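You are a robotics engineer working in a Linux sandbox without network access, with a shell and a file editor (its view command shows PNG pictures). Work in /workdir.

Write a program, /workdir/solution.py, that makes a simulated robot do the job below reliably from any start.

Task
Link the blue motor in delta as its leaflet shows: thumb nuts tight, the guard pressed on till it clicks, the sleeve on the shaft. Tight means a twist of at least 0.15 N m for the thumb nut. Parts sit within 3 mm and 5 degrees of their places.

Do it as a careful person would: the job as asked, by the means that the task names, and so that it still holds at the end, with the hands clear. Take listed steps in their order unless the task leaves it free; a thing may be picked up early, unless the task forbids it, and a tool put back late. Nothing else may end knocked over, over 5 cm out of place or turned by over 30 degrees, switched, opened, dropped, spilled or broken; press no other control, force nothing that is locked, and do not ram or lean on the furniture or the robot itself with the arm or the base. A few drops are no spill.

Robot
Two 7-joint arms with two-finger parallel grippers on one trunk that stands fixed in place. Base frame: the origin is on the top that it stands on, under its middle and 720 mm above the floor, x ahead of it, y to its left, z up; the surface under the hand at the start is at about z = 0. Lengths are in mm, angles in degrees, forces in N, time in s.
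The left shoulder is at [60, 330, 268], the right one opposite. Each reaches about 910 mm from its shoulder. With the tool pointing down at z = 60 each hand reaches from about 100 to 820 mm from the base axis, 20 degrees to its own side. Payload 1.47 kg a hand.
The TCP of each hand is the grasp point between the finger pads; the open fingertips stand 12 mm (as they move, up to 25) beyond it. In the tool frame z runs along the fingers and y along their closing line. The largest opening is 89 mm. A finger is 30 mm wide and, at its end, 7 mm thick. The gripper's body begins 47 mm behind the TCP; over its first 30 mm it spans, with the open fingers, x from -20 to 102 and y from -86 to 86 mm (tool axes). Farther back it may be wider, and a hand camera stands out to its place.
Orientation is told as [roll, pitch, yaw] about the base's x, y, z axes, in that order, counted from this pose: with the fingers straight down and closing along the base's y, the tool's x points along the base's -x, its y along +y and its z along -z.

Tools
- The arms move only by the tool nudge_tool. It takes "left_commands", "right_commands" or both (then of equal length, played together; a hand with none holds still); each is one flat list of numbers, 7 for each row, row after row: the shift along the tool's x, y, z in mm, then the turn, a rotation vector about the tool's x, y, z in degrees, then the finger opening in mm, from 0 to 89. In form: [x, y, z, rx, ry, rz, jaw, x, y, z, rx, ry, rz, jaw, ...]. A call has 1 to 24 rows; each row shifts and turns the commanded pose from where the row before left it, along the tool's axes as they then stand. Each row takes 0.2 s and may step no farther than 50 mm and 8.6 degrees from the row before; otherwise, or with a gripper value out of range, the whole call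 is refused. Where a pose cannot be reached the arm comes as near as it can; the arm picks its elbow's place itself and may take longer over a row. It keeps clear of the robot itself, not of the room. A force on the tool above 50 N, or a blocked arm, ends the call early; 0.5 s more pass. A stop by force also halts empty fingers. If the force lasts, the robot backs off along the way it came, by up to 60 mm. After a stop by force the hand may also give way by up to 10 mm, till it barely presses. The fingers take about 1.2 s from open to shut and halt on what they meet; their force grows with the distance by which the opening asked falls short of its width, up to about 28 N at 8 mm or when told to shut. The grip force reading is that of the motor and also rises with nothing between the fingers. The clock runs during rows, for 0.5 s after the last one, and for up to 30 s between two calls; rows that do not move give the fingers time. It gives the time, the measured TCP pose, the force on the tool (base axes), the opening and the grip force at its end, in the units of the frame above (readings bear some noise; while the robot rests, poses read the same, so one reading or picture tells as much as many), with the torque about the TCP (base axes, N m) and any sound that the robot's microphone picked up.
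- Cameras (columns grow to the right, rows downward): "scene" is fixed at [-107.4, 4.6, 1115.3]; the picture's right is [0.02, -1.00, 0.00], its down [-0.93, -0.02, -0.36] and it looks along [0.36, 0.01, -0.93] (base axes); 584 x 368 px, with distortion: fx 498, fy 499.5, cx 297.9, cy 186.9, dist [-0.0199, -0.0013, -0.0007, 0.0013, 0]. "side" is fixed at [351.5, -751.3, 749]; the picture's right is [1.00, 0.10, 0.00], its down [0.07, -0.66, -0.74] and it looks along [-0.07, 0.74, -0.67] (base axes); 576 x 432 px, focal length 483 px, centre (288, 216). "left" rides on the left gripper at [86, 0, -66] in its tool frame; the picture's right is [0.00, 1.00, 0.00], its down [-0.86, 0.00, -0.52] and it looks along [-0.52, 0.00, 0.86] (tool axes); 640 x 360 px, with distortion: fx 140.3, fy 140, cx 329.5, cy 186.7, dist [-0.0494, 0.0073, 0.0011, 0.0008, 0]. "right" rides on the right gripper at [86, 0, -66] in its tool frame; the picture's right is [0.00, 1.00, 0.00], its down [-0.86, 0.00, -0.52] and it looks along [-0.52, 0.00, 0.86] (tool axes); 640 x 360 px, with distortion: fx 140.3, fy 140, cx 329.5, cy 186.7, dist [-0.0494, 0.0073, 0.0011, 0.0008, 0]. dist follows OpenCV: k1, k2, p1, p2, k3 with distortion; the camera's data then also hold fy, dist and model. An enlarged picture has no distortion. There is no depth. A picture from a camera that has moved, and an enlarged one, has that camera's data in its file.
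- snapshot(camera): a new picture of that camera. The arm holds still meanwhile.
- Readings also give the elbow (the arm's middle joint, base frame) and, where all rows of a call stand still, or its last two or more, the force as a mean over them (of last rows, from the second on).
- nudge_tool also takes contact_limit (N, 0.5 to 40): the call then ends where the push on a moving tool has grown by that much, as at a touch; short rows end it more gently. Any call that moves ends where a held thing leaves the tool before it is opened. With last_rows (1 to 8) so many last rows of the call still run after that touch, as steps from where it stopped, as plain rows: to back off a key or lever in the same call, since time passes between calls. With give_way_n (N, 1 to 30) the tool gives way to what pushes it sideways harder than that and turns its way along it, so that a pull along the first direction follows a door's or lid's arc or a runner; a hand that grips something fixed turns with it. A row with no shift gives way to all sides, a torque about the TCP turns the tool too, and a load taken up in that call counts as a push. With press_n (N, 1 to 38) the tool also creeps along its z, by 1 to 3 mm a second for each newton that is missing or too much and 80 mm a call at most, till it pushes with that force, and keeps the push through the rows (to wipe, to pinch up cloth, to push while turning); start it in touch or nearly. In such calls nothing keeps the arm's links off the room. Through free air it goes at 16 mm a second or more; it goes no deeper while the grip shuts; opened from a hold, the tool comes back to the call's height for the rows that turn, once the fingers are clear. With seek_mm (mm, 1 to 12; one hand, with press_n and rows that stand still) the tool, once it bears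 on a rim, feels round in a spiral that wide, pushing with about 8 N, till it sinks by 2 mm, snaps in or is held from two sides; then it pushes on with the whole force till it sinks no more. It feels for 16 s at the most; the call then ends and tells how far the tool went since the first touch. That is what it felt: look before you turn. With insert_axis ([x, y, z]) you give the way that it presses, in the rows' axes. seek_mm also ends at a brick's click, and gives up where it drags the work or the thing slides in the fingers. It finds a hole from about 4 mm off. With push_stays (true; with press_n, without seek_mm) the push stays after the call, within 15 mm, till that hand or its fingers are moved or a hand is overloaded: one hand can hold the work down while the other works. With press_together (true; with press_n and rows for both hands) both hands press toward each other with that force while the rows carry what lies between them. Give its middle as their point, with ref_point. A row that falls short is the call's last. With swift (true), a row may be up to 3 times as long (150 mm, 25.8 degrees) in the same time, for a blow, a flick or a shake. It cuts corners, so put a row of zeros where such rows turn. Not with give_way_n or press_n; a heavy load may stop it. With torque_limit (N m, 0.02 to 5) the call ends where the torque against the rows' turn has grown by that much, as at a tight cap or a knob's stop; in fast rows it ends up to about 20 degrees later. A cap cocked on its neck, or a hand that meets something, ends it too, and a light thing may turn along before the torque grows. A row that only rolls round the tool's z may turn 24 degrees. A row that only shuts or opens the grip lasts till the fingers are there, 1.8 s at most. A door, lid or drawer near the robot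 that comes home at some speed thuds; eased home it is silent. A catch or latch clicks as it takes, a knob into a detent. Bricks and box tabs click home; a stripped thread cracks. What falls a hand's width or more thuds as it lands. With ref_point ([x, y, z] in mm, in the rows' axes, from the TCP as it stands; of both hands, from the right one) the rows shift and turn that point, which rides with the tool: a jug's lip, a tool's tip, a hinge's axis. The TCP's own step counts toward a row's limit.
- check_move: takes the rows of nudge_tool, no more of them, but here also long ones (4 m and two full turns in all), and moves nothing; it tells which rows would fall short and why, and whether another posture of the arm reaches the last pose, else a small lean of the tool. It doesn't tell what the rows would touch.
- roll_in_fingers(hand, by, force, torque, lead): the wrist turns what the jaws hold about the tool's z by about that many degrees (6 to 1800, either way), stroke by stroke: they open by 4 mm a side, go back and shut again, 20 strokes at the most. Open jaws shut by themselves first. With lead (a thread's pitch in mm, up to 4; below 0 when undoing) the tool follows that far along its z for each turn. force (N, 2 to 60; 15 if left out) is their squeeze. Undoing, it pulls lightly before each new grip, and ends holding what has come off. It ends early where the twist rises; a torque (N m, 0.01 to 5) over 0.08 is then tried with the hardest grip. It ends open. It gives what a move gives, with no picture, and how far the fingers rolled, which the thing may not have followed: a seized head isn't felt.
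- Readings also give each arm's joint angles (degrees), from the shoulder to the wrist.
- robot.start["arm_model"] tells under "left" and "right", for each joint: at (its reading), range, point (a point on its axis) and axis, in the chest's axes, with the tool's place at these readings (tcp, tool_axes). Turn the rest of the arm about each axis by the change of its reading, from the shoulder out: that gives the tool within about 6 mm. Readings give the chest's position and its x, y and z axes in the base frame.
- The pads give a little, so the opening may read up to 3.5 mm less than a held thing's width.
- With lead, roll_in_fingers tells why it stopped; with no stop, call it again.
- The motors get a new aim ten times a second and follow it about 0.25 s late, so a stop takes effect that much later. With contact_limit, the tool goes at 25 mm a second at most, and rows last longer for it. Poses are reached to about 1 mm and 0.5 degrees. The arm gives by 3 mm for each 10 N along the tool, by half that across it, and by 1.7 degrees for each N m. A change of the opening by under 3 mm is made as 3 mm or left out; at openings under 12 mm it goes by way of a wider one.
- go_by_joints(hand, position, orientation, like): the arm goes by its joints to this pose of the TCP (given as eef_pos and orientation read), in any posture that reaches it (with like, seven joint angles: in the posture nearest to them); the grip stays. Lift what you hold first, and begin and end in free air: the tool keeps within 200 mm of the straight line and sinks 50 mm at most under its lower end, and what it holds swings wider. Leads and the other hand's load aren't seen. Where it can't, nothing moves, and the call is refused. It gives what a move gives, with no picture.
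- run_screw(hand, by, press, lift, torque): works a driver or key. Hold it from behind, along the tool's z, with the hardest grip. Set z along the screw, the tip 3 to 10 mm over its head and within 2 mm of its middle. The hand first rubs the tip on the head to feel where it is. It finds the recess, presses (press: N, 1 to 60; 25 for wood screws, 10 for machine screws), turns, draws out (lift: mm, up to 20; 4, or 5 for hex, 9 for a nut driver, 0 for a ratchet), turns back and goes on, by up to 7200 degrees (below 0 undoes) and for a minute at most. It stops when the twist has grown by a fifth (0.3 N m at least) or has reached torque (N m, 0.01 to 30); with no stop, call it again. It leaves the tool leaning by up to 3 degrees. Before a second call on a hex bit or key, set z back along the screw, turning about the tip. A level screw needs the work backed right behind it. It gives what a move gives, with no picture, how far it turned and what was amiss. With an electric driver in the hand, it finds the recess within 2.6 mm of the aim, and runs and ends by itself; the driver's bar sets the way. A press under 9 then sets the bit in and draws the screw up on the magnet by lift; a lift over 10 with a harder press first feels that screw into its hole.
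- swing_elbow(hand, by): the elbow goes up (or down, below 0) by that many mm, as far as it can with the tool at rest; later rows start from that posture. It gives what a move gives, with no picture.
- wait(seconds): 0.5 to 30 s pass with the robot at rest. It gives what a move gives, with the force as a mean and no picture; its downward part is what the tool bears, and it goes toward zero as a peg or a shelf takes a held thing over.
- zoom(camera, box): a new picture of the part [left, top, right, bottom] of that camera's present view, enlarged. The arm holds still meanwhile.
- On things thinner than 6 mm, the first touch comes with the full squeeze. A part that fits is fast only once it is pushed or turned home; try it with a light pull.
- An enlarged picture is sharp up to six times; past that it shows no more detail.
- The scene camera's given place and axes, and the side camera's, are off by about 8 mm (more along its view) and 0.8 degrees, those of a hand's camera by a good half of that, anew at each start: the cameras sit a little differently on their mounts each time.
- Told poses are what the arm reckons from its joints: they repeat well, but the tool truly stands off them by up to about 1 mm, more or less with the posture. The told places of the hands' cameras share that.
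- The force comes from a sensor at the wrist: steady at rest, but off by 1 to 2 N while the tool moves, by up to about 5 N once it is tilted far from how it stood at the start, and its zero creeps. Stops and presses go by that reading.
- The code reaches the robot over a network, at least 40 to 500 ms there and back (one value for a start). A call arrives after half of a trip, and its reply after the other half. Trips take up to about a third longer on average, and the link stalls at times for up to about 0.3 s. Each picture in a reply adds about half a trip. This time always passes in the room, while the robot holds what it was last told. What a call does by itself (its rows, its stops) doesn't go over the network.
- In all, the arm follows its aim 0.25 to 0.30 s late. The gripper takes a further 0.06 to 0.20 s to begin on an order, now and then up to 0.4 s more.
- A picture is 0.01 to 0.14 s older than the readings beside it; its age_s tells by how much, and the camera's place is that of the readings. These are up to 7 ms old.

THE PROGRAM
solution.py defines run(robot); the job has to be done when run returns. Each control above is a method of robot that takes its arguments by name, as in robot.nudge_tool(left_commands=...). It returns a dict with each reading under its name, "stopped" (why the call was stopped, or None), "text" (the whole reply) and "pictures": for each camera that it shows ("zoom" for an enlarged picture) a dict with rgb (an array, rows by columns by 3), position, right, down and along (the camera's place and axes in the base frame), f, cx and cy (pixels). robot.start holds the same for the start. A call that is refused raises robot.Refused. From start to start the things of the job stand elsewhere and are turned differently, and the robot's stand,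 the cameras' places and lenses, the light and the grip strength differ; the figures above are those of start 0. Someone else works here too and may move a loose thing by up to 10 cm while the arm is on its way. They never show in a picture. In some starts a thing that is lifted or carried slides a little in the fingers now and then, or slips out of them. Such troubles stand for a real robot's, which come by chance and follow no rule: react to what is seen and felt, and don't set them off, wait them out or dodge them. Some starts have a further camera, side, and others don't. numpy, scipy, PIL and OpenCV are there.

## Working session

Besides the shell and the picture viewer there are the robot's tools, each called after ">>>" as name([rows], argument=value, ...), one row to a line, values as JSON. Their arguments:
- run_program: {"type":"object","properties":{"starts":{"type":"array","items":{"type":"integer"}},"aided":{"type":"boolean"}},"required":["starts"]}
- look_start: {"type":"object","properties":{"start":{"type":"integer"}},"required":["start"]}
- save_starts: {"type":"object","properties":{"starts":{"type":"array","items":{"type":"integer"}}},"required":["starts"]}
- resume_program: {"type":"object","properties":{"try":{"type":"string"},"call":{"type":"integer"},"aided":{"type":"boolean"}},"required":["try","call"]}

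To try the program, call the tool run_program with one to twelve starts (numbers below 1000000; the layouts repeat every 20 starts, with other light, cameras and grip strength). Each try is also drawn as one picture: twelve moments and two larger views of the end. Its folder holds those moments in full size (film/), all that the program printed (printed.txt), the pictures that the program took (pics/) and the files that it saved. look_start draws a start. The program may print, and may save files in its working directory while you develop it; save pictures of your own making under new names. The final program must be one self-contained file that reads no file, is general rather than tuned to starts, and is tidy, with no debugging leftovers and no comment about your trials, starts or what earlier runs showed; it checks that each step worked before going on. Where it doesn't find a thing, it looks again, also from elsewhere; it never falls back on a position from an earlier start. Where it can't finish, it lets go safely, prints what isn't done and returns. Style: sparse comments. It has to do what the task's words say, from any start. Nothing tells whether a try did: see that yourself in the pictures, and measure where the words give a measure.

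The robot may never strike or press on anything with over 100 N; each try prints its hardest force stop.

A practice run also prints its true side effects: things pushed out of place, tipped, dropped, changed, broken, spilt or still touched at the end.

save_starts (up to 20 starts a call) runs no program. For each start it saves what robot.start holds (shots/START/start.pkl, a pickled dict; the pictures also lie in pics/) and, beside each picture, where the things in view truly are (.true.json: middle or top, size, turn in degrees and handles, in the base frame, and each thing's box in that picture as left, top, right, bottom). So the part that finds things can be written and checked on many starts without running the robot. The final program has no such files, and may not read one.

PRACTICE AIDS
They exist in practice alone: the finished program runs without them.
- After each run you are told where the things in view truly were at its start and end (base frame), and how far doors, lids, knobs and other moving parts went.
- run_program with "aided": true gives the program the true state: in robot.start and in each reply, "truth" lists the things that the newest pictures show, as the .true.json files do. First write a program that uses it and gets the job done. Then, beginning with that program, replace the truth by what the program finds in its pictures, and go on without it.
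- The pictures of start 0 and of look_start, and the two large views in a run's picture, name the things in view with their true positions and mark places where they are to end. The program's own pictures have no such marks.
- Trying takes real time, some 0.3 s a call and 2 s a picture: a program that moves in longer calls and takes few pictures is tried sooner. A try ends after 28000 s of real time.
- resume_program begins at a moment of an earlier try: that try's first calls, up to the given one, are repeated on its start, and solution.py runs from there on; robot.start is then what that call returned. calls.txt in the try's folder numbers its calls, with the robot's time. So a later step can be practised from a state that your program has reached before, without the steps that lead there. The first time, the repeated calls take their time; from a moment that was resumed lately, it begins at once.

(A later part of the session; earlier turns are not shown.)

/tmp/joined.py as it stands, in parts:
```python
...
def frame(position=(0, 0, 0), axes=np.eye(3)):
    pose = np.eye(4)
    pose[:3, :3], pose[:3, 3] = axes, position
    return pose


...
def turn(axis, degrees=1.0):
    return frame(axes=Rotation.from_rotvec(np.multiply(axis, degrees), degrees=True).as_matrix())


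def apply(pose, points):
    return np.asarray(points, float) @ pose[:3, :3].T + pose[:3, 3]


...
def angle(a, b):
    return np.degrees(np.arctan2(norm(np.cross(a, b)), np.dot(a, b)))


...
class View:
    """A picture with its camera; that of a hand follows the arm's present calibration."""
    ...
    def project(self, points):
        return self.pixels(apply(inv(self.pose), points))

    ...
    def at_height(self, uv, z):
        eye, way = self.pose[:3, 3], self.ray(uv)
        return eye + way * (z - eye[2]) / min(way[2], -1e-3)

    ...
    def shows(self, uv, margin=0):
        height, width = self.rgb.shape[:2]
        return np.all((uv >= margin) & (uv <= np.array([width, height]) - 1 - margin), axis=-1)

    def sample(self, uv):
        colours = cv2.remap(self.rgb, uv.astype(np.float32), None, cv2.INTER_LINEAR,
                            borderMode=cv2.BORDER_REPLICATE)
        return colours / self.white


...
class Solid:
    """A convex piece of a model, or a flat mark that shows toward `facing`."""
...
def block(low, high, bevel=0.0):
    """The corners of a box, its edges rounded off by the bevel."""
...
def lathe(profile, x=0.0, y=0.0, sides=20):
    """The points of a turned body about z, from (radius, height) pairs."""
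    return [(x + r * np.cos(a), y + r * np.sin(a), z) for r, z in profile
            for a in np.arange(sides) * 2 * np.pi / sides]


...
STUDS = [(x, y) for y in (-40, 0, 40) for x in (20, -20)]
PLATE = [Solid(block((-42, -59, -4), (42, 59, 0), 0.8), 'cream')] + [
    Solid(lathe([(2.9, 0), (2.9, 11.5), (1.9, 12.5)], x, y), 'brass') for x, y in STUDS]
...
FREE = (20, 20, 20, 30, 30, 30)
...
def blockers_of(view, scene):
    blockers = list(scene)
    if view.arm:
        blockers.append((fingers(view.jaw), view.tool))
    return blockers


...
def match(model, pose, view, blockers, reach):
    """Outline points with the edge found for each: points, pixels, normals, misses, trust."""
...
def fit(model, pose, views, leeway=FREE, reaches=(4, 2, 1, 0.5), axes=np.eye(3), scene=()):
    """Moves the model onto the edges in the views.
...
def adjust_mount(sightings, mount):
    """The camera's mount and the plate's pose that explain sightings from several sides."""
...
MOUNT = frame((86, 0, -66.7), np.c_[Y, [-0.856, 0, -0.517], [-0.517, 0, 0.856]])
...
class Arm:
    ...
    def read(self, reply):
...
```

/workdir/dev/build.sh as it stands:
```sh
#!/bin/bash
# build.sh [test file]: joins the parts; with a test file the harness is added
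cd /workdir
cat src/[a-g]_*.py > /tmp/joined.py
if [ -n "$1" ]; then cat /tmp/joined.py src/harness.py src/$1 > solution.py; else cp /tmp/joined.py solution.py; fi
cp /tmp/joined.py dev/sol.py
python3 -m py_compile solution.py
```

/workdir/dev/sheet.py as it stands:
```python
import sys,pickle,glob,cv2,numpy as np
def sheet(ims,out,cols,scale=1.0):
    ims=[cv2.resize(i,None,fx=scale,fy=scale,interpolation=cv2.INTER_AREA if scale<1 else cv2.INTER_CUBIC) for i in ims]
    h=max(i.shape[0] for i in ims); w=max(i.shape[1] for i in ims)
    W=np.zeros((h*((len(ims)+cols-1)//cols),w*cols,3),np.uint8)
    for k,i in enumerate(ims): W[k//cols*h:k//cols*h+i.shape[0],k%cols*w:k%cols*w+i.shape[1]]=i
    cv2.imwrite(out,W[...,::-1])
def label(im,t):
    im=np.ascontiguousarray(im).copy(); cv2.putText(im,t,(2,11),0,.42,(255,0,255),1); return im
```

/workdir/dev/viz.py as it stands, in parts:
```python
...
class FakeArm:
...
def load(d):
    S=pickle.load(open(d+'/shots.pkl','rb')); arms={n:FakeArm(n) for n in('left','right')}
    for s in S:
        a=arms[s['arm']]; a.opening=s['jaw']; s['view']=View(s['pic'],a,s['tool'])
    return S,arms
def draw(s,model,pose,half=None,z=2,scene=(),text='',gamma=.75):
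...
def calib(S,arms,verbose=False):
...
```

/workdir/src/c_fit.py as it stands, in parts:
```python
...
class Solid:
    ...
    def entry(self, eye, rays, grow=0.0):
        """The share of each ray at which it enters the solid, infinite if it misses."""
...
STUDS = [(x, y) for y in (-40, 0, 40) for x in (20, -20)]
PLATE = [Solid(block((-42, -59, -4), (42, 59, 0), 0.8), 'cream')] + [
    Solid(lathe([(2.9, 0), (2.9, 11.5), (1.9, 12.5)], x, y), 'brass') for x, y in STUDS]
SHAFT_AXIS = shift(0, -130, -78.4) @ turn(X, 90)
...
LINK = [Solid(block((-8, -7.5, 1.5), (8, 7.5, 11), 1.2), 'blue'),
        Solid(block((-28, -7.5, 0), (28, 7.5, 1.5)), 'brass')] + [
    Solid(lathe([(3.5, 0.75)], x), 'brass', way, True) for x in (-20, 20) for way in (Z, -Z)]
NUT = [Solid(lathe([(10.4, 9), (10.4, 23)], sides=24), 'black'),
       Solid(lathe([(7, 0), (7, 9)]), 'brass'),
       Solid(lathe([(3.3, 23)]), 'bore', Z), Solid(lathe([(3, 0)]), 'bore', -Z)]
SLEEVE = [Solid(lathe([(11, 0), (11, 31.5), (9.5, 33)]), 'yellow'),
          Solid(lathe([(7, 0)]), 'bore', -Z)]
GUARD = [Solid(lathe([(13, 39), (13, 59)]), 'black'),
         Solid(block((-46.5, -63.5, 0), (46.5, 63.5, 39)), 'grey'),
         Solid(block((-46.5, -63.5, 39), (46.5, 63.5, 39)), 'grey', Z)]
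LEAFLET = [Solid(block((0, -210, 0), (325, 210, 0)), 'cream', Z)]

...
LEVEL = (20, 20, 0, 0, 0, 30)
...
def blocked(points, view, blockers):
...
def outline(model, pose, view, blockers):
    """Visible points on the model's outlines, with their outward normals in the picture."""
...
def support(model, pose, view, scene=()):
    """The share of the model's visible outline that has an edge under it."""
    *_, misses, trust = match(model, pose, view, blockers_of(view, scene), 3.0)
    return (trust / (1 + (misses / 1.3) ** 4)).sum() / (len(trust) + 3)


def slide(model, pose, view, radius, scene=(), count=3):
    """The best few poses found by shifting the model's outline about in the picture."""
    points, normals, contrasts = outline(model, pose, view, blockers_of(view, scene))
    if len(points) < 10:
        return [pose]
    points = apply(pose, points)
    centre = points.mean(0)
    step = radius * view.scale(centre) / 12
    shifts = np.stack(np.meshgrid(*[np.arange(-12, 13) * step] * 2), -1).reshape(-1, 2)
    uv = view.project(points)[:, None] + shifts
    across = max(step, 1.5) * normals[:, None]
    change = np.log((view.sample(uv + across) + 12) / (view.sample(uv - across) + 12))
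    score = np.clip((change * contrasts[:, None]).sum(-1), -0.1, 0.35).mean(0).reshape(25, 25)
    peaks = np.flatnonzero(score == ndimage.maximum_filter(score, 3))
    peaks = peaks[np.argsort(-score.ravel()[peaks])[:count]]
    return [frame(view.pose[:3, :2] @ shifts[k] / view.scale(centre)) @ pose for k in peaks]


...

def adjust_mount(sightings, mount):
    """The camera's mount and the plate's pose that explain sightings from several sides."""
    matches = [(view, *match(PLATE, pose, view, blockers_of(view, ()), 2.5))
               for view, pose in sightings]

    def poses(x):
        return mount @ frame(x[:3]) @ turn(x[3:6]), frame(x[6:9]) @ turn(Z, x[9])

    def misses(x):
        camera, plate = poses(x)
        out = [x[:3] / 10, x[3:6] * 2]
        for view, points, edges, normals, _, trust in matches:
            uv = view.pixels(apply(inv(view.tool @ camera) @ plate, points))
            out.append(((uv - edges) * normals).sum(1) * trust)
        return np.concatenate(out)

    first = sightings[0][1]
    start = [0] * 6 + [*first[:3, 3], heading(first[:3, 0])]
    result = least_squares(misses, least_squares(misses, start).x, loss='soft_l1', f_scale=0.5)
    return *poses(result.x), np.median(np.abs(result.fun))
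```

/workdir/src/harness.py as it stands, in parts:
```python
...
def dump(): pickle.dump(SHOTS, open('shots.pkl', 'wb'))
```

```bash
cd /workdir; cat > dev/dims.py <<'EOF'
exec(open('/workdir/dev/viz.py').read())
def tune(make,x0,items,steps,leeway=FREE,rounds=3,names=None):
    """items: list of [views,pose,scene]; coordinate descent over the model's sizes"""
    x=np.array(x0,float)
    def cost(x,keep=False):
        M=make(*x); c=0;n=0
        for it in items:
            P=fit(M,it[1],it[0],leeway,(.6,.5),scene=it[2])
            if keep: it[1]=P
            for v in it[0]:
                *_,m,t=match(M,P,v,blockers_of(v,it[2]),3.)
                c+=(t*np.log1p((m/.7)**2)).sum(); n+=t.sum()
        return c/n
    for r in range(rounds):
        c0=cost(x,True)
        for i,h in enumerate(steps):
            if not h: continue
            e=np.zeros(len(x)); e[i]=h/(1+.5*r); a,b=cost(x-e),cost(x+e)
            k=np.clip(.5*(a-b)/max(a+b-2*c0,1e-6),-2,2); c=cost(x+k*e)
            if c<c0: x=x+k*e; c0=c
        print(r,x,round(c0,4),flush=True)
    return x
EOF
cat > /tmp/t.py <<'EOF'
exec(open('/workdir/dev/dims.py').read())
items=[]
for d in sorted(glob.glob('runs/01[23]_*'))[::2]:
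    S,arms=load(d); pl=calib(S,arms)
    for s in S:
        if s['tag']=='cal' and len(items)<60 and s['n']%2: items.append([[s['view']],fit(PLATE,pl[s['arm']],[s['view']]),()])
print(len(items))
def make(a,b,t,bv,r,h,c,z0,ox,oy):
    return [Solid(block((-a+ox,-b+oy,-t),(a+ox,b+oy,0),bv),'cream')]+[Solid(lathe([(r,z0),(r,h-c),(r-c,h)],x,y),'brass') for x,y in STUDS]
tune(make,[42,59,4,.8,2.9,12.5,1,0,0,0],items,[.15,.15,.5,.3,.15,.4,.3,.3,.1,.1],rounds=4)
EOF
time python3 /tmp/t.py
```

```text
23
0 [42.3  59.23  5.    0.2   2.6  12.07  1.    0.3   0.   -0.13] 0.1757
1 [42.41 59.32  4.71  0.2   2.64 12.14  1.    0.63 -0.01 -0.15] 0.1526
2 [42.48 59.4   4.71  0.2   2.66 12.23  1.01  0.71 -0.05 -0.15] 0.1431
3 [42.51 59.47  4.71  0.2   2.66 12.35  1.04  0.77 -0.05 -0.16] 0.1397
real	0m48.537s
user	0m38.741s
sys	0m0.413s
```

```bash
cd /workdir; cat > /tmp/t.py <<'EOF'
exec(open('/workdir/dev/dims.py').read())
def make(a,b,t,bv,r,h,c,z0,k):
    return [Solid(k*block((-a,-b,-t),(a,b,0),bv),'cream')]+[Solid(k*np.array(lathe([(r,z0),(r,h-c),(r-c,h)],x,y)),'brass') for x,y in STUDS]
sol.PLATE=PLATE=make(42.7,59.7,5,.8,2.66,12.3,1,.4,1)
items=[];data=[]
for d in sorted(glob.glob('runs/01[23]_*'))[::2]:
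    S,arms=load(d); pl=calib(S,arms); data.append((S,arms,pl))
    for s in S:
        if s['tag']=='cal' and len(items)<60 and s['n']%2: items.append([[s['view']],fit(PLATE,pl[s['arm']],[s['view']]),()])
x=tune(make,[42.7,59.7,5,.8,2.66,12.3,1,.4,1],items,[.15,.15,.5,.3,.15,.4,.3,.3,0],rounds=3)
for k in (.99,.995,1,1.005,1.01):
    x[-1]=k; sol.PLATE=make(*x); es=[];zs=[]
    for S,arms,pl in data:
        for n,a in arms.items():
            m,p,e=adjust_mount([(s['view'],fit(sol.PLATE,pl[n],[s['view']])) for s in S if s['tag']=='cal' and s['arm']==n],a.mount); es.append(e); zs.append(p[2,3])
    print(k,np.mean(es),np.mean(zs),np.std(zs))
EOF
time python3 /tmp/t.py
```

```text
miss 0.5903732295660759
miss 0.5459312682436716
0 [42.73 59.69  4.49  1.3   2.66 11.92  1.    0.4   1.  ] 0.128
1 [42.77 59.69  4.49  1.3   2.66 11.92  1.    0.38  1.  ] 0.1265
2 [42.76 59.69  4.49  1.3   2.66 11.92  1.    0.38  1.  ] 0.126
0.99 0.26983979400952496 155.48788394912367 0.4557546770241475
0.995 0.2578725356622817 155.45390979019567 0.5168012223166504
1 0.2476015299151965 155.45334207190615 0.5216828425026144
1.005 0.23965553355865757 155.45198936138746 0.5284425260464254
1.01 0.23588553178945756 155.44913706500887 0.5323976636308808
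real	0m43.709s
user	0m38.086s
sys	0m0.701s
```

```bash
cd /workdir; python3 - <<'EOF'
import re
p='src/c_fit.py'; s=open(p).read()
s=s.replace("block((-42, -59, -4), (42, 59, 0), 0.8)","block((-42.9, -59.9, -4.6), (42.9, 59.9, 0), 1.5)")
s=s.replace("lathe([(2.9, 0), (2.9, 11.5), (1.9, 12.5)], x, y)","lathe([(2.7, 0.3), (2.7, 11), (1.7, 12)], x, y)")
s=s.replace("NUT = [Solid(lathe([(10.4, 9), (10.4, 23)], sides=24), 'black'),\n       Solid(lathe([(7, 0), (7, 9)]), 'brass'),","NUT = [Solid(lathe([(10.4, 11), (10.4, 23)], sides=24), 'black'),\n       Solid(lathe([(7, 0), (7, 11)]), 'brass'),")
s+='''# ---------------------------------------------------------------- telling the parts

def spins(step, *leans, full=360):
    return [turn(Z, yaw) @ lean for lean in leans for yaw in range(0, full, step)]


MODELS = {'link': LINK, 'nut': NUT, 'guard': GUARD, 'sleeve': SLEEVE}
ENDS = [np.eye(4), turn(X, 180)]
RESTS = {'link': spins(15, *ENDS, full=180) + spins(15, turn(X, 90)),
         'nut': ENDS + spins(30, turn(Y, 90)),
         'guard': spins(10, np.eye(4), full=180),
         'sleeve': ENDS + spins(30, turn(Y, 90))}
LEANS = {'link': spins(20, turn(Y, 15), turn(X, 30)), 'nut': spins(45, turn(Y, 60), turn(Y, 120)),
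         'guard': [], 'sleeve': []}
SPOTS = {'dark': ((-0.4, -0.4, -0.2), 6, 21, 0.14, ('nut', 'guard')),
         'blue': ((-1, 0, 1), 3, 16, 0.3, ('link',)),
         'yellow': ((0.4, 0.6, -1), 5, 23, 0.3, ('sleeve', 'nut'))}


def corners(kind):
    return np.concatenate([solid.points for solid in MODELS[kind]])


def middle(kind, pose):
    return apply(pose, (corners(kind).min(0) + corners(kind).max(0)) / 2)


def spots(view, centre, radius, pitch=1.5):
    """Dark, blue and yellow patches of a part's size, near a point and at its height."""
    steps = np.arange(-radius - 24, radius + 24, pitch)
    grid = centre + np.stack(np.meshgrid(steps, steps, [0], indexing='ij'), -1)[:, :, 0]
    uv = view.project(grid)
    logs = np.log(view.sample(uv) + 10)
    inside = view.shows(uv, 2) & (norm(grid - centre, axis=-1) < radius)
    found = []
    for name, (weights, core, ring, least, _) in SPOTS.items():
        feature = ndimage.gaussian_filter(logs @ weights, 1.5 / pitch)
        around = [np.roll(feature, np.round(ring / pitch * np.array([np.cos(a), np.sin(a)]))
                          .astype(int), (0, 1)) for a in np.arange(16) * np.pi / 8]
        score = ndimage.gaussian_filter(feature, core / pitch / 1.4) - np.sort(around, 0)[11]
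        peaks = (score == ndimage.maximum_filter(score, int(20 / pitch))) & (score > least) & inside
        found += [(score[i, j] / least, name, grid[i, j]) for i, j in np.argwhere(peaks)]
    found.sort(key=lambda spot: -spot[0])
    return [spot[1:] for spot in found
            if not blocked(spot[2][None], view, blockers_of(view, ()))[0]]


def has_tone(tone, rgb):
    red, green, blue = np.moveaxis(rgb + 4, -1, 0)
    pale = rgb.min(-1) + 12 > 0.7 * rgb.max(-1)
    golden = (blue < 0.53 * green) | (green > 0.84 * red) & (blue < 0.8 * green) & (green > 170)
    return {'black': pale & (green < 125), 'grey': pale, 'blue': blue > 1.35 * red,
            'brass': golden, 'yellow': golden}[tone]


def agreement(model, pose, view, scene=()):
    """The share of the model's visible face that has its colour, piece by piece."""
    solids = [solid for solid in model if solid.planes is not None]
    eye, shares, counts = apply(inv(pose), view.pose[:3, 3]), [], []
    for solid in solids:
        centre = solid.points.mean(0)
        points = np.concatenate([centre + share * (solid.points - centre)
                                 for share in np.arange(0.25, 0.9, 0.15)])
        entries = np.array([other.entry(eye, points - eye, 0 if other is solid else 0.7)
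                            for other in solids])
        points = apply(pose, points[entries.argmin(0) == solids.index(solid)])
        uv = view.project(points)
        uv = uv[view.shows(uv) & ~blocked(points, view, blockers_of(view, scene))]
        if len(uv):
            shares.append(has_tone(solid.tone, view.sample(uv[None])).mean())
            counts.append(len(uv) / len(solid.points) * (1 if solid is solids[0] else 0.5))
    return np.average(shares, weights=counts) if counts else 0.0


def merit(kind, pose, view, scene=()):
    model = MODELS[kind]
    return support(model, pose, view, scene) * (0.3 + 0.7 * agreement(model, pose, view, scene))


def identify(kind, view, uv, floor, scene=()):
    """The best pose, and its merit, of such a part at that pixel, lying on that height."""
    model = MODELS[kind]
    heart = model[0].points.mean(0)
    tried = []
    for number, lean in enumerate(RESTS[kind] + LEANS[kind]):
        height = floor + apply(lean, heart)[2] - apply(lean, corners(kind))[:, 2].min()
        pose = frame(view.at_height(uv, height)) @ lean @ frame(-heart)
        leeway = LEVEL if number < len(RESTS[kind]) else (20, 20, 0, 5, 5, 30)
        pose = fit(model, pose, [view], leeway, (5, 3, 2), scene=scene)
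        tried.append((merit(kind, pose, view, scene) - 0.05 * (leeway != LEVEL), pose, leeway))
    found = []
    for _, pose, leeway in sorted(tried, key=lambda trial: -trial[0])[:5]:
        pose = fit(model, pose, [view], (20, 20, 5, *leeway[3:]), (2, 1.5, 1, 1, 0.5), scene=scene)
        found.append((pose, merit(kind, pose, view, scene) - 0.05 * (leeway != LEVEL)))
    return max(found, key=lambda pair: pair[1])


'''
open(p,'w').write(s)
EOF
cat > /tmp/prep.py <<'EOF'
exec(open('/workdir/dev/viz.py').read())
cal={}
for d in sorted(glob.glob('runs/01[23]_*')):
    S,arms=load(d); pl=calib(S,arms)
    cal[d]=(pl,{n:(a.mount,a.cream) for n,a in arms.items()})
pickle.dump(cal,open('dev/cal.pkl','wb'))
EOF
cat >> dev/viz.py <<'EOF'
KIND={'thumb nut':'nut','blue strap link':'link','clear guard':'guard','shaft sleeve':'sleeve'}
def datasets():
    for d,(pl,m) in pickle.load(open('/workdir/dev/cal.pkl','rb')).items():
        S,arms=load(d)
        for n,a in arms.items():
            a.mount=m[n][0]; w=m[n][1]/(1,.9,.76); a.white=(w/w.mean()).astype(np.float32)
        yield d,S,arms,pl
EOF
cat > /tmp/t.py <<'EOF'
exec(open('/workdir/dev/viz.py').read())
import time
ims=[];res=[]
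for d,S,arms,pl in datasets():
    for s in S:
        if s['tag'] not in KIND: continue
        kind=KIND[s['tag']]; v=s['view']; t=min([t for t in s['truth'] if t['name']==s['tag']],key=lambda t:norm(t['centre']-s['point']),default=None)
        if t is None or norm(t['centre']-s['point'])>3: print('no truth',d,kind); continue
        t0=time.time(); c=s['point']+(0,0,{'guard':20,'nut':4}.get(kind,0))
        sp=[x for x in spots(v,c,25,.75) if kind in SPOTS[x[0]][4]]
        if not sp: print('no spot',d,kind,t['centre']); continue
        floor=0 if t['foot_top_z'][0]<5 else 9.4
        P,m=identify(kind,v,v.project(sp[0][1]),floor); e=middle(kind,P)-t['centre']; tilt=angle(P[:3,2],Z)
        res.append((d,s['n'],kind,P,m))
        if norm(e)>3.5 or abs(tilt-t['tilt'])>6 or m<.6:
            print(d[14:],kind,e,round(tilt),t['tilt'],round(m,2),round(support(MODELS[kind],P,v),2),round(time.time()-t0,2))
            ims.append(draw(s,MODELS[kind],P,70 if kind!='guard' else 140,2 if kind!='guard' else 1,text=f'{d[14:]} {m:.2f}'))
pickle.dump(res,open('/tmp/res.pkl','wb'))
for k in MODELS: print(k,np.percentile([r[4] for r in res if r[2]==k],[0,10,50,90]))
sheet(ims[:35],'/tmp/a.png',7)
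EOF
dev/build.sh t_collect.py; python3 /tmp/prep.py; time python3 /tmp/t.py
```

```text
miss 0.4215211243928182
miss 0.550053618366273
miss 0.5454259787034604
miss 0.5462621732858418
15 link [-0.33  1.33  3.07] 7 0 0.78 0.84 1.21
15 link [-4.8  -2.73 -0.47] 58 90 0.46 0.57 1.94
15 nut [ 0.18 -2.79 -0.31] 60 0 0.37 0.43 0.79
15 link [-0.96  0.22  2.79] 6 0 0.85 0.9 2.12
7 link [-3.18 -4.15 -4.6 ] 17 16 0.81 0.86 1.6
7 link [-2.24 -6.25 -0.55] 90 90 0.3 0.35 2.18
7 link [ 2.09 -2.75  0.39] 90 0 0.39 0.43 3.06
7 guard [-0.02 -0.54 -3.96] 0 0 0.9 0.9 0.89
11 link [-1.71 -1.3  -3.15] 24 20 0.84 0.89 1.4
11 guard [ 0.55 -0.58 -4.2 ] 0 0 0.84 0.84 0.42
11 sleeve [-1.1   2.12 -3.99] 90 90 0.74 0.74 0.27
11 nut [-0.73  3.12 -1.46] 90 0 0.31 0.41 0.44
13 link [-0.95 -0.65  1.  ] 18 0 0.71 0.78 2.67
13 guard [-0.22 -0.73 -3.65] 0 0 0.88 0.88 0.42
13 nut [-2.22  2.47 -1.33] 0 0 0.91 0.91 0.45
13 nut [-0.58 -2.53  0.36] 90 90 0.48 0.5 0.77
14 link [ 1.45 -0.23  2.62] 10 0 0.71 0.77 1.92
14 link [ 1.61 -0.18 -2.67] 18 18 0.58 0.64 1.85
14 nut [-0.65  4.99  0.11] 90 90 0.49 0.53 0.43
14 guard [ 1.51 -0.66 -3.12] 0 0 0.89 0.89 0.42
14 sleeve [ 6.29 -1.29 -0.73] 90 90 0.55 0.57 0.22
14 nut [ 2.35 -2.28 -1.32] 0 0 0.92 0.92 0.47
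14 nut [ 3.38 -0.88 -1.32] 0 0 0.9 0.9 0.6
17 link [-4.26 -0.89 -1.98] 20 16 0.78 0.84 1.3
17 link [ 4.4  -0.34 -0.13] 27 0 0.7 0.79 1.72
17 guard [ 0.18 -2.8  -4.35] 0 0 0.86 0.86 0.42
17 sleeve [ 2.63  0.98 -0.79] 90 90 0.46 0.48 0.21
17 nut [-3.1   0.84 -1.43] 0 0 0.91 0.91 0.75
17 nut [-4.99  4.61 -1.48] 90 0 0.4 0.46 0.63
18 guard [ 1.33  0.16 -3.49] 0 0 0.83 0.83 0.41
18 sleeve [ 2.5   1.24 -0.62] 90 90 0.36 0.37 0.32
18 nut [-0.36  4.48 -0.53] 0 0 0.93 0.93 0.46
2 link [2.45 2.68 5.91] 9 0 0.68 0.75 1.33
2 guard [ 0.94 -1.02 -3.43] 0 0 0.75 0.75 0.51
2 link [0.61 1.62 2.38] 7 0 0.82 0.87 1.19
2 nut [-1.28  5.04 -1.32] 90 0 0.43 0.53 0.47
4 link [-5.12 -0.5  -4.69] 33 28 0.76 0.81 1.25
4 nut [-4.79 -0.76 -1.68] 90 0 0.49 0.56 0.43
4 guard [-0.14  0.23 -4.13] 0 0 0.93 0.93 0.42
4 link [-3.3  -0.6   2.13] 7 0 0.85 0.91 1.17
4 nut [-6.82  5.09 -1.04] 90 0 0.59 0.67 0.42
4 nut [ 0.62  4.64 -1.94] 90 0 0.49 0.57 0.39
4 nut [ 2.23  2.55 -2.48] 0 0 0.81 0.81 0.41
4 nut [-3.51  0.82 -1.61] 90 0 0.39 0.46 0.39
8 link [-0.89  1.11 -5.38] 0 0 0.76 0.76 1.17
8 link [-1.59  0.8   2.51] 17 0 0.67 0.74 1.08
8 guard [-0.67  9.67 -3.93] 0 0 0.54 0.54 0.36
8 sleeve [-2.18  1.43 -2.85] 90 90 0.84 0.84 0.18
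link [0.3  0.58 0.72 0.82]
nut [0.31 0.49 0.84 0.9 ]
guard [0.54 0.73 0.85 0.9 ]
sleeve [0.36 0.45 0.78 0.84]
real	1m41.200s
user	1m18.469s
sys	0m0.505s
```

View /tmp/a.png

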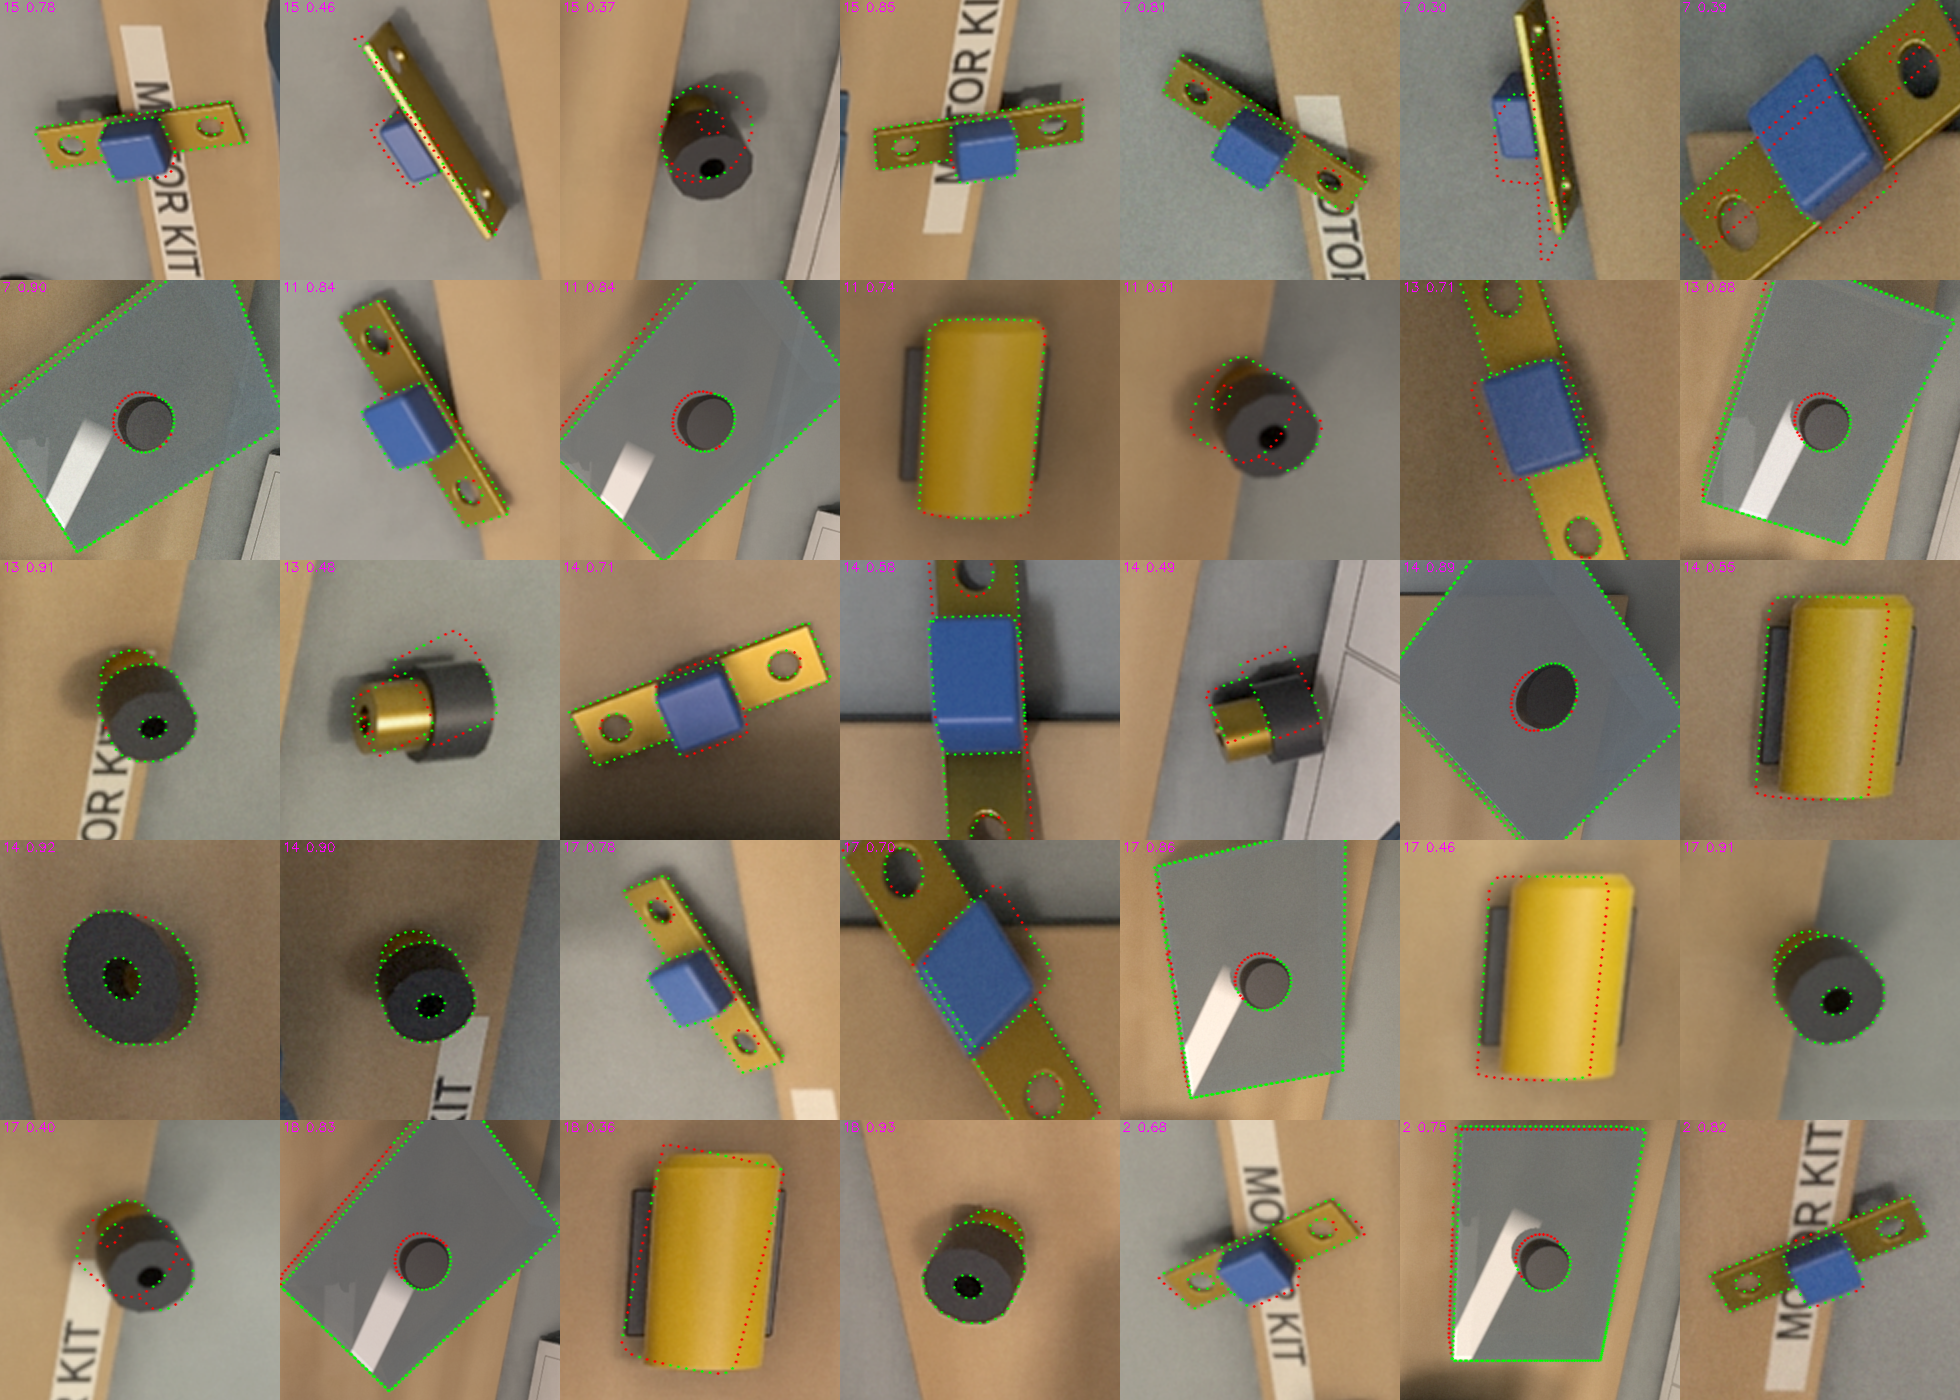

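```bash
cd /workdir; python3 - <<'EOF'
p='src/c_fit.py'; s=open(p).read()
a=s.index("def slide("); b=s.index("def adjust_mount")
s=s[:a]+'''def slide(model, pose, view, radius, level=False, scene=(), count=3):
    """The best few poses, with scores, from shifting the model about in the picture."""
    points, normals, contrasts = outline(model, pose, view, blockers_of(view, scene))
    if len(points) < 10:
        return [(0.0, pose)]
    every = len(points) // 120 + 1
    points, normals, contrasts = apply(pose, points[::every]), normals[::every], contrasts[::every]
    centre = points.mean(0)
    scale, cells = view.scale(centre), int(np.clip(radius * 1.1, 6, 16))
    step = radius * scale / cells
    shifts = np.stack(np.meshgrid(*[np.arange(-cells, cells + 1) * step] * 2), -1)
    uv = view.project(points)[:, None] + shifts.reshape(-1, 2)
    across = max(0.8 * step, 1.5) * normals[:, None]
    change = np.log((view.sample(uv + across) + 12) / (view.sample(uv - across) + 12))
    score = np.clip((change * contrasts[:, None]).sum(-1), -0.15, 0.3).mean(0) / 0.3
    if model[0].tone in ('black', 'blue', 'yellow'):
        heart = model[0].points.mean(0)
        inner = view.project(apply(pose, heart + 0.7 * (model[0].points[::3] - heart)))
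        inner = view.sample(inner[:, None] + shifts.reshape(-1, 2))
        score += 0.3 * has_tone(model[0].tone, inner).mean(0)
    score = score.reshape(shifts.shape[:2])
    peaks = np.argwhere(score == ndimage.maximum_filter(score, 3))
    found = []
    for i, j in sorted(peaks, key=lambda ij: -score[tuple(ij)])[:count]:
        way = view.pose[:3, :2] @ shifts[i, j] / scale
        if level:
            way = view.at_height(view.project(centre + way), centre[2]) - centre
        found.append((score[i, j], frame(way) @ pose))
    return found


def track(model, pose, view, radius, leeway=FREE, axes=np.eye(3), scene=()):
    """The model's pose within about that radius of the one given, and its support."""
    reaches = [reach for reach in (5, 3) if reach < radius / 2] + [2, 1.5, 1, 0.5]
    found = []
    for _, guess in [(0, pose)] + slide(model, pose, view, radius, leeway[2] < 1, scene):
        guess = fit(model, guess, [view], leeway, reaches, axes, scene)
        found.append((guess, support(model, guess, view, scene)))
    return max(found, key=lambda pair: pair[1])


'''+s[b:]
a=s.index("def identify(")
s=s[:a]+'''def identify(kind, view, uv, floor, scene=()):
    """The best pose, and its merit, of such a part near that pixel, lying on that height."""
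    model = MODELS[kind]
    heart = model[0].points.mean(0)
    guesses, found = [], []
    for number, lean in enumerate(RESTS[kind] + LEANS[kind]):
        height = floor + apply(lean, heart)[2] - apply(lean, corners(kind))[:, 2].min()
        pose = frame(view.at_height(uv, height)) @ lean @ frame(-heart)
        score, pose = slide(model, pose, view, 9, True, scene, 1)[0]
        guesses.append((score, pose, number >= len(RESTS[kind])))
    guesses.sort(key=lambda guess: -guess[0])
    for leaning, count in ((False, 5), (True, 3)):
        for pose in [guess[1] for guess in guesses if guess[2] == leaning][:count]:
            tilt = 15 * leaning
            pose = fit(model, pose, [view], (20, 20, 4, tilt, tilt, 30), (4, 3, 2, 1.5, 1, 1, 0.5),
                       scene=scene)
            found.append((pose, merit(kind, pose, view, scene) - 0.05 * leaning))
    return max(found, key=lambda pair: pair[1])


'''
s=s.replace("""GUARD = [Solid(lathe([(13, 39), (13, 59)]), 'black'),""","""GUARD = [Solid(lathe([(12, 39), (13, 59)]), 'black'),""")
open(p,'w').write(s)
EOF
dev/build.sh t_collect.py; python3 /tmp/prep.py; sed -i 's/norm(e)>3.5/norm(e[:2])>5/' /tmp/t.py; cp /tmp/t.py dev/evalzoom.py; time python3 /tmp/t.py
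```

```text
miss 0.5330069611119321
7 link [-3.06 -4.01 -4.36] 17 16 0.81 0.86 0.64
13 link [-0.86 -0.66  1.5 ] 18 0 0.7 0.77 0.71
14 link [ 1.39 -0.17  2.05] 6 0 0.72 0.78 0.59
14 link [ 0.79  1.31 -8.17] 0 18 0.51 0.52 0.64
2 link [1.56 0.24 3.36] 10 0 0.71 0.77 0.58
2 link [ 2.64 -2.72  6.61] 8 0 0.74 0.79 0.62
4 nut [-5.03  1.59 -0.58] 0 0 0.92 0.92 0.26
8 link [-1.56  0.86  2.78] 17 0 0.66 0.73 0.58
link [0.51 0.66 0.73 0.83]
nut [0.63 0.79 0.85 0.9 ]
guard [0.77 0.84 0.88 0.93]
sleeve [0.7  0.72 0.81 0.84]
real	0m42.002s
user	0m41.873s
sys	0m0.216s
```

```bash
cd /workdir; cat > /tmp/t2.py <<'EOF'
exec(open('/workdir/dev/dims.py').read())
res={(d,n):(k,P,m) for d,n,k,P,m in pickle.load(open('/tmp/res.pkl','rb'))}
items={k:[] for k in MODELS}
for d,S,arms,pl in datasets():
    for s in S:
        if (d,s['n']) in res:
            k,P,m=res[d,s['n']]; t=min([t for t in s['truth'] if t['name']==s['tag']],key=lambda t:norm(t['centre']-s['point']))
            if m>.65 and t['tilt'] in(0,90,180) and abs(angle(P[:3,2],Z)-t['tilt'])<1:
                fl=(0 if t['foot_top_z'][0]<5 else 9.4)+(.5 if k=='sleeve' else 0)+pl[s['arm']][2,3]-155.4
                dz=fl-apply(P,corners(k))[:,2].min(); c=middle(k,P); v=s['view']
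                P=frame(v.at_height(v.project(c),c[2]+dz)-c)@P
                items[k].append([[v],P,()])
print({k:len(v) for k,v in items.items()})
def link(a,b,h,bv,L,W,t,r):
    return [Solid(block((-a,-b,t),(a,b,h),bv),'blue'),Solid(block((-L,-W,0),(L,W,t)),'brass')]+[Solid(lathe([(r,t/2)],x),'brass',way,True) for x in(-20,20) for way in(Z,-Z)]
tune(link,[8,7.5,11,1.2,28,7.5,1.5,3.5],items['link'],[.2,.2,.4,.3,.2,.2,.3,.15],LEVEL)
def nut(R,R2,z,h,r,b,b2):
    return [Solid(lathe([(R,z),(R2,h)],sides=24),'black'),Solid(lathe([(r,0),(r,z)]),'brass'),Solid(lathe([(b,h)]),'bore',Z),Solid(lathe([(b2,0)]),'bore',-Z)]
tune(nut,[10.4,10.4,11,23,7,3.3,3],items['nut'],[.15,.15,.4,.4,.2,.15,.15],LEVEL)
def guard(r0,r1,h,H,a,b):
    return [Solid(lathe([(r0,h),(r1,H)]),'black'),Solid(block((-a,-b,0),(a,b,h)),'grey'),Solid(block((-a,-b,h),(a,b,h)),'grey',Z)]
tune(guard,[11,13,37,59,46.5,63.5],items['guard'],[.5,.3,1,1,.4,.4],LEVEL,4)
def sleeve(r,L,c,c2):
    return [Solid(lathe([(r,0),(r,L-c),(r-c2,L)]),'yellow')]
tune(sleeve,[11,33,1.5,1.5],items['sleeve'],[.15,.2,.3,.3],LEVEL)
EOF
time python3 /tmp/t2.py
```

```text
{'link': 17, 'nut': 61, 'guard': 10, 'sleeve': 10}
0 [ 7.6   7.1  11.    1.2  27.94  7.1   1.39  3.2 ] 0.4817
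1 [ 7.87  7.2  10.88  1.38 27.99  7.13  1.39  3.06] 0.416
2 [ 7.87  7.39 10.74  1.68 27.99  7.13  1.39  3.06] 0.3916
0 [10.1  10.26 10.94 23.13  7.27  3.11  3.01] 0.3155
1 [10.14 10.23 11.   23.09  7.27  3.11  3.  ] 0.3062
2 [10.14 10.24 10.99 23.09  7.27  3.11  3.  ] 0.3045
0 [10.   12.47 35.   57.   46.61 63.54] 0.2964
1 [10.67 12.47 35.22 55.67 46.59 63.53] 0.2397
2 [10.52 12.73 35.29 54.94 46.59 63.5 ] 0.2086
3 [10.47 12.83 35.29 54.94 46.59 63.5 ] 0.2019
0 [10.91 32.61  2.04  1.5 ] 0.5853
1 [10.85 32.6   2.04  1.5 ] 0.5723
2 [10.85 32.6   2.04  1.5 ] 0.5667
real	0m41.063s
user	0m40.821s
sys	0m0.351s
```

```bash
cd /workdir; python3 - <<'EOF'
p='src/c_fit.py'; s=open(p).read()
a=s.index("LINK = "); b=s.index("LEAFLET = ")
s=s[:a]+'''LINK = [Solid(block((-8, -7.45, 1.4), (8, 7.45, 10.9), 1.7), 'blue'),
        Solid(block((-28, -7.1, 0), (28, 7.1, 1.4)), 'brass')] + [
    Solid(lathe([(3.1, 0.7)], x), 'brass', way, True) for x in (-20, 20) for way in (Z, -Z)]
NUT = [Solid(lathe([(10.2, 11), (10.25, 23)], sides=24), 'black'),
       Solid(lathe([(7.3, 0), (7.3, 11)]), 'brass'),
       Solid(lathe([(3.1, 23)]), 'bore', Z), Solid(lathe([(3, 0)]), 'bore', -Z)]
SLEEVE = [Solid(lathe([(10.9, 0), (10.9, 30.8), (9.4, 32.7)]), 'yellow'),
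          Solid(lathe([(7, 0)]), 'bore', -Z)]
GUARD = [Solid(lathe([(10.5, 39), (12.8, 58.6)]), 'black'),
         Solid(block((-46.2, -63, 0), (46.2, 63, 39)), 'grey'),
         Solid(block((-46.2, -63, 39), (46.2, 63, 39)), 'grey', Z)]
'''+s[b:]
open(p,'w').write(s)
EOF
dev/build.sh t_collect.py
cat >> dev/viz.py <<'EOF'
def old(run,arms):
    S=[]
    for k,e in enumerate(pickle.load(open(f'/workdir/runs/{run}_start0/log.pkl','rb'))):
        cam,p,st=e[:3]
        if cam not in arms: continue
        tool=frame(st[cam+'_eef_pos'],Rotation.from_euler('xyz',st[cam+'_orientation'],degrees=True).as_matrix()@np.diag([-1,1,-1]))
        arms[cam].opening=st[cam+'_opening']
        S.append(dict(n=k,arm=cam,pic=p,tool=tool,jaw=st[cam+'_opening'],view=View(p,arms[cam],tool),tag=e[3] if len(e)>3 else 'cal',point=np.array([353,60,155.4]),truth=e[4] if len(e)>4 else None))
    return S
def start0():
    arms={n:FakeArm(n) for n in('left','right')}
    pl=calib(old('006',arms),arms)
    for a in arms.values(): w=a.cream/(1,.9,.76); a.white=(w/w.mean()).astype(np.float32)
    return arms,pl
EOF
cat > /tmp/t.py <<'EOF'
exec(open('/workdir/dev/dims.py').read())
arms,pl=start0(); print({n:((a.mount-MOUNT)[:3,3],pl[n][:3,3]) for n,a in arms.items()})
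S=old('009',arms)
sheet([label(s['pic']['rgb'],f"{s['n']} {s['tag']} {s['tool'][:3,3].round()}") for s in S],'/tmp/a.png',4,.75)
pickle.dump(({n:(a.mount,a.white) for n,a in arms.items()},pl),open('/tmp/s0.pkl','wb'))
EOF
python3 /tmp/t.py
```

```text
{'left': (array([-1.8 , -0.42,  4.56]), array([352.87,  60.11, 155.52])), 'right': (array([-3.61,  7.13,  0.25]), array([353.08,  60.2 , 155.84]))}
```

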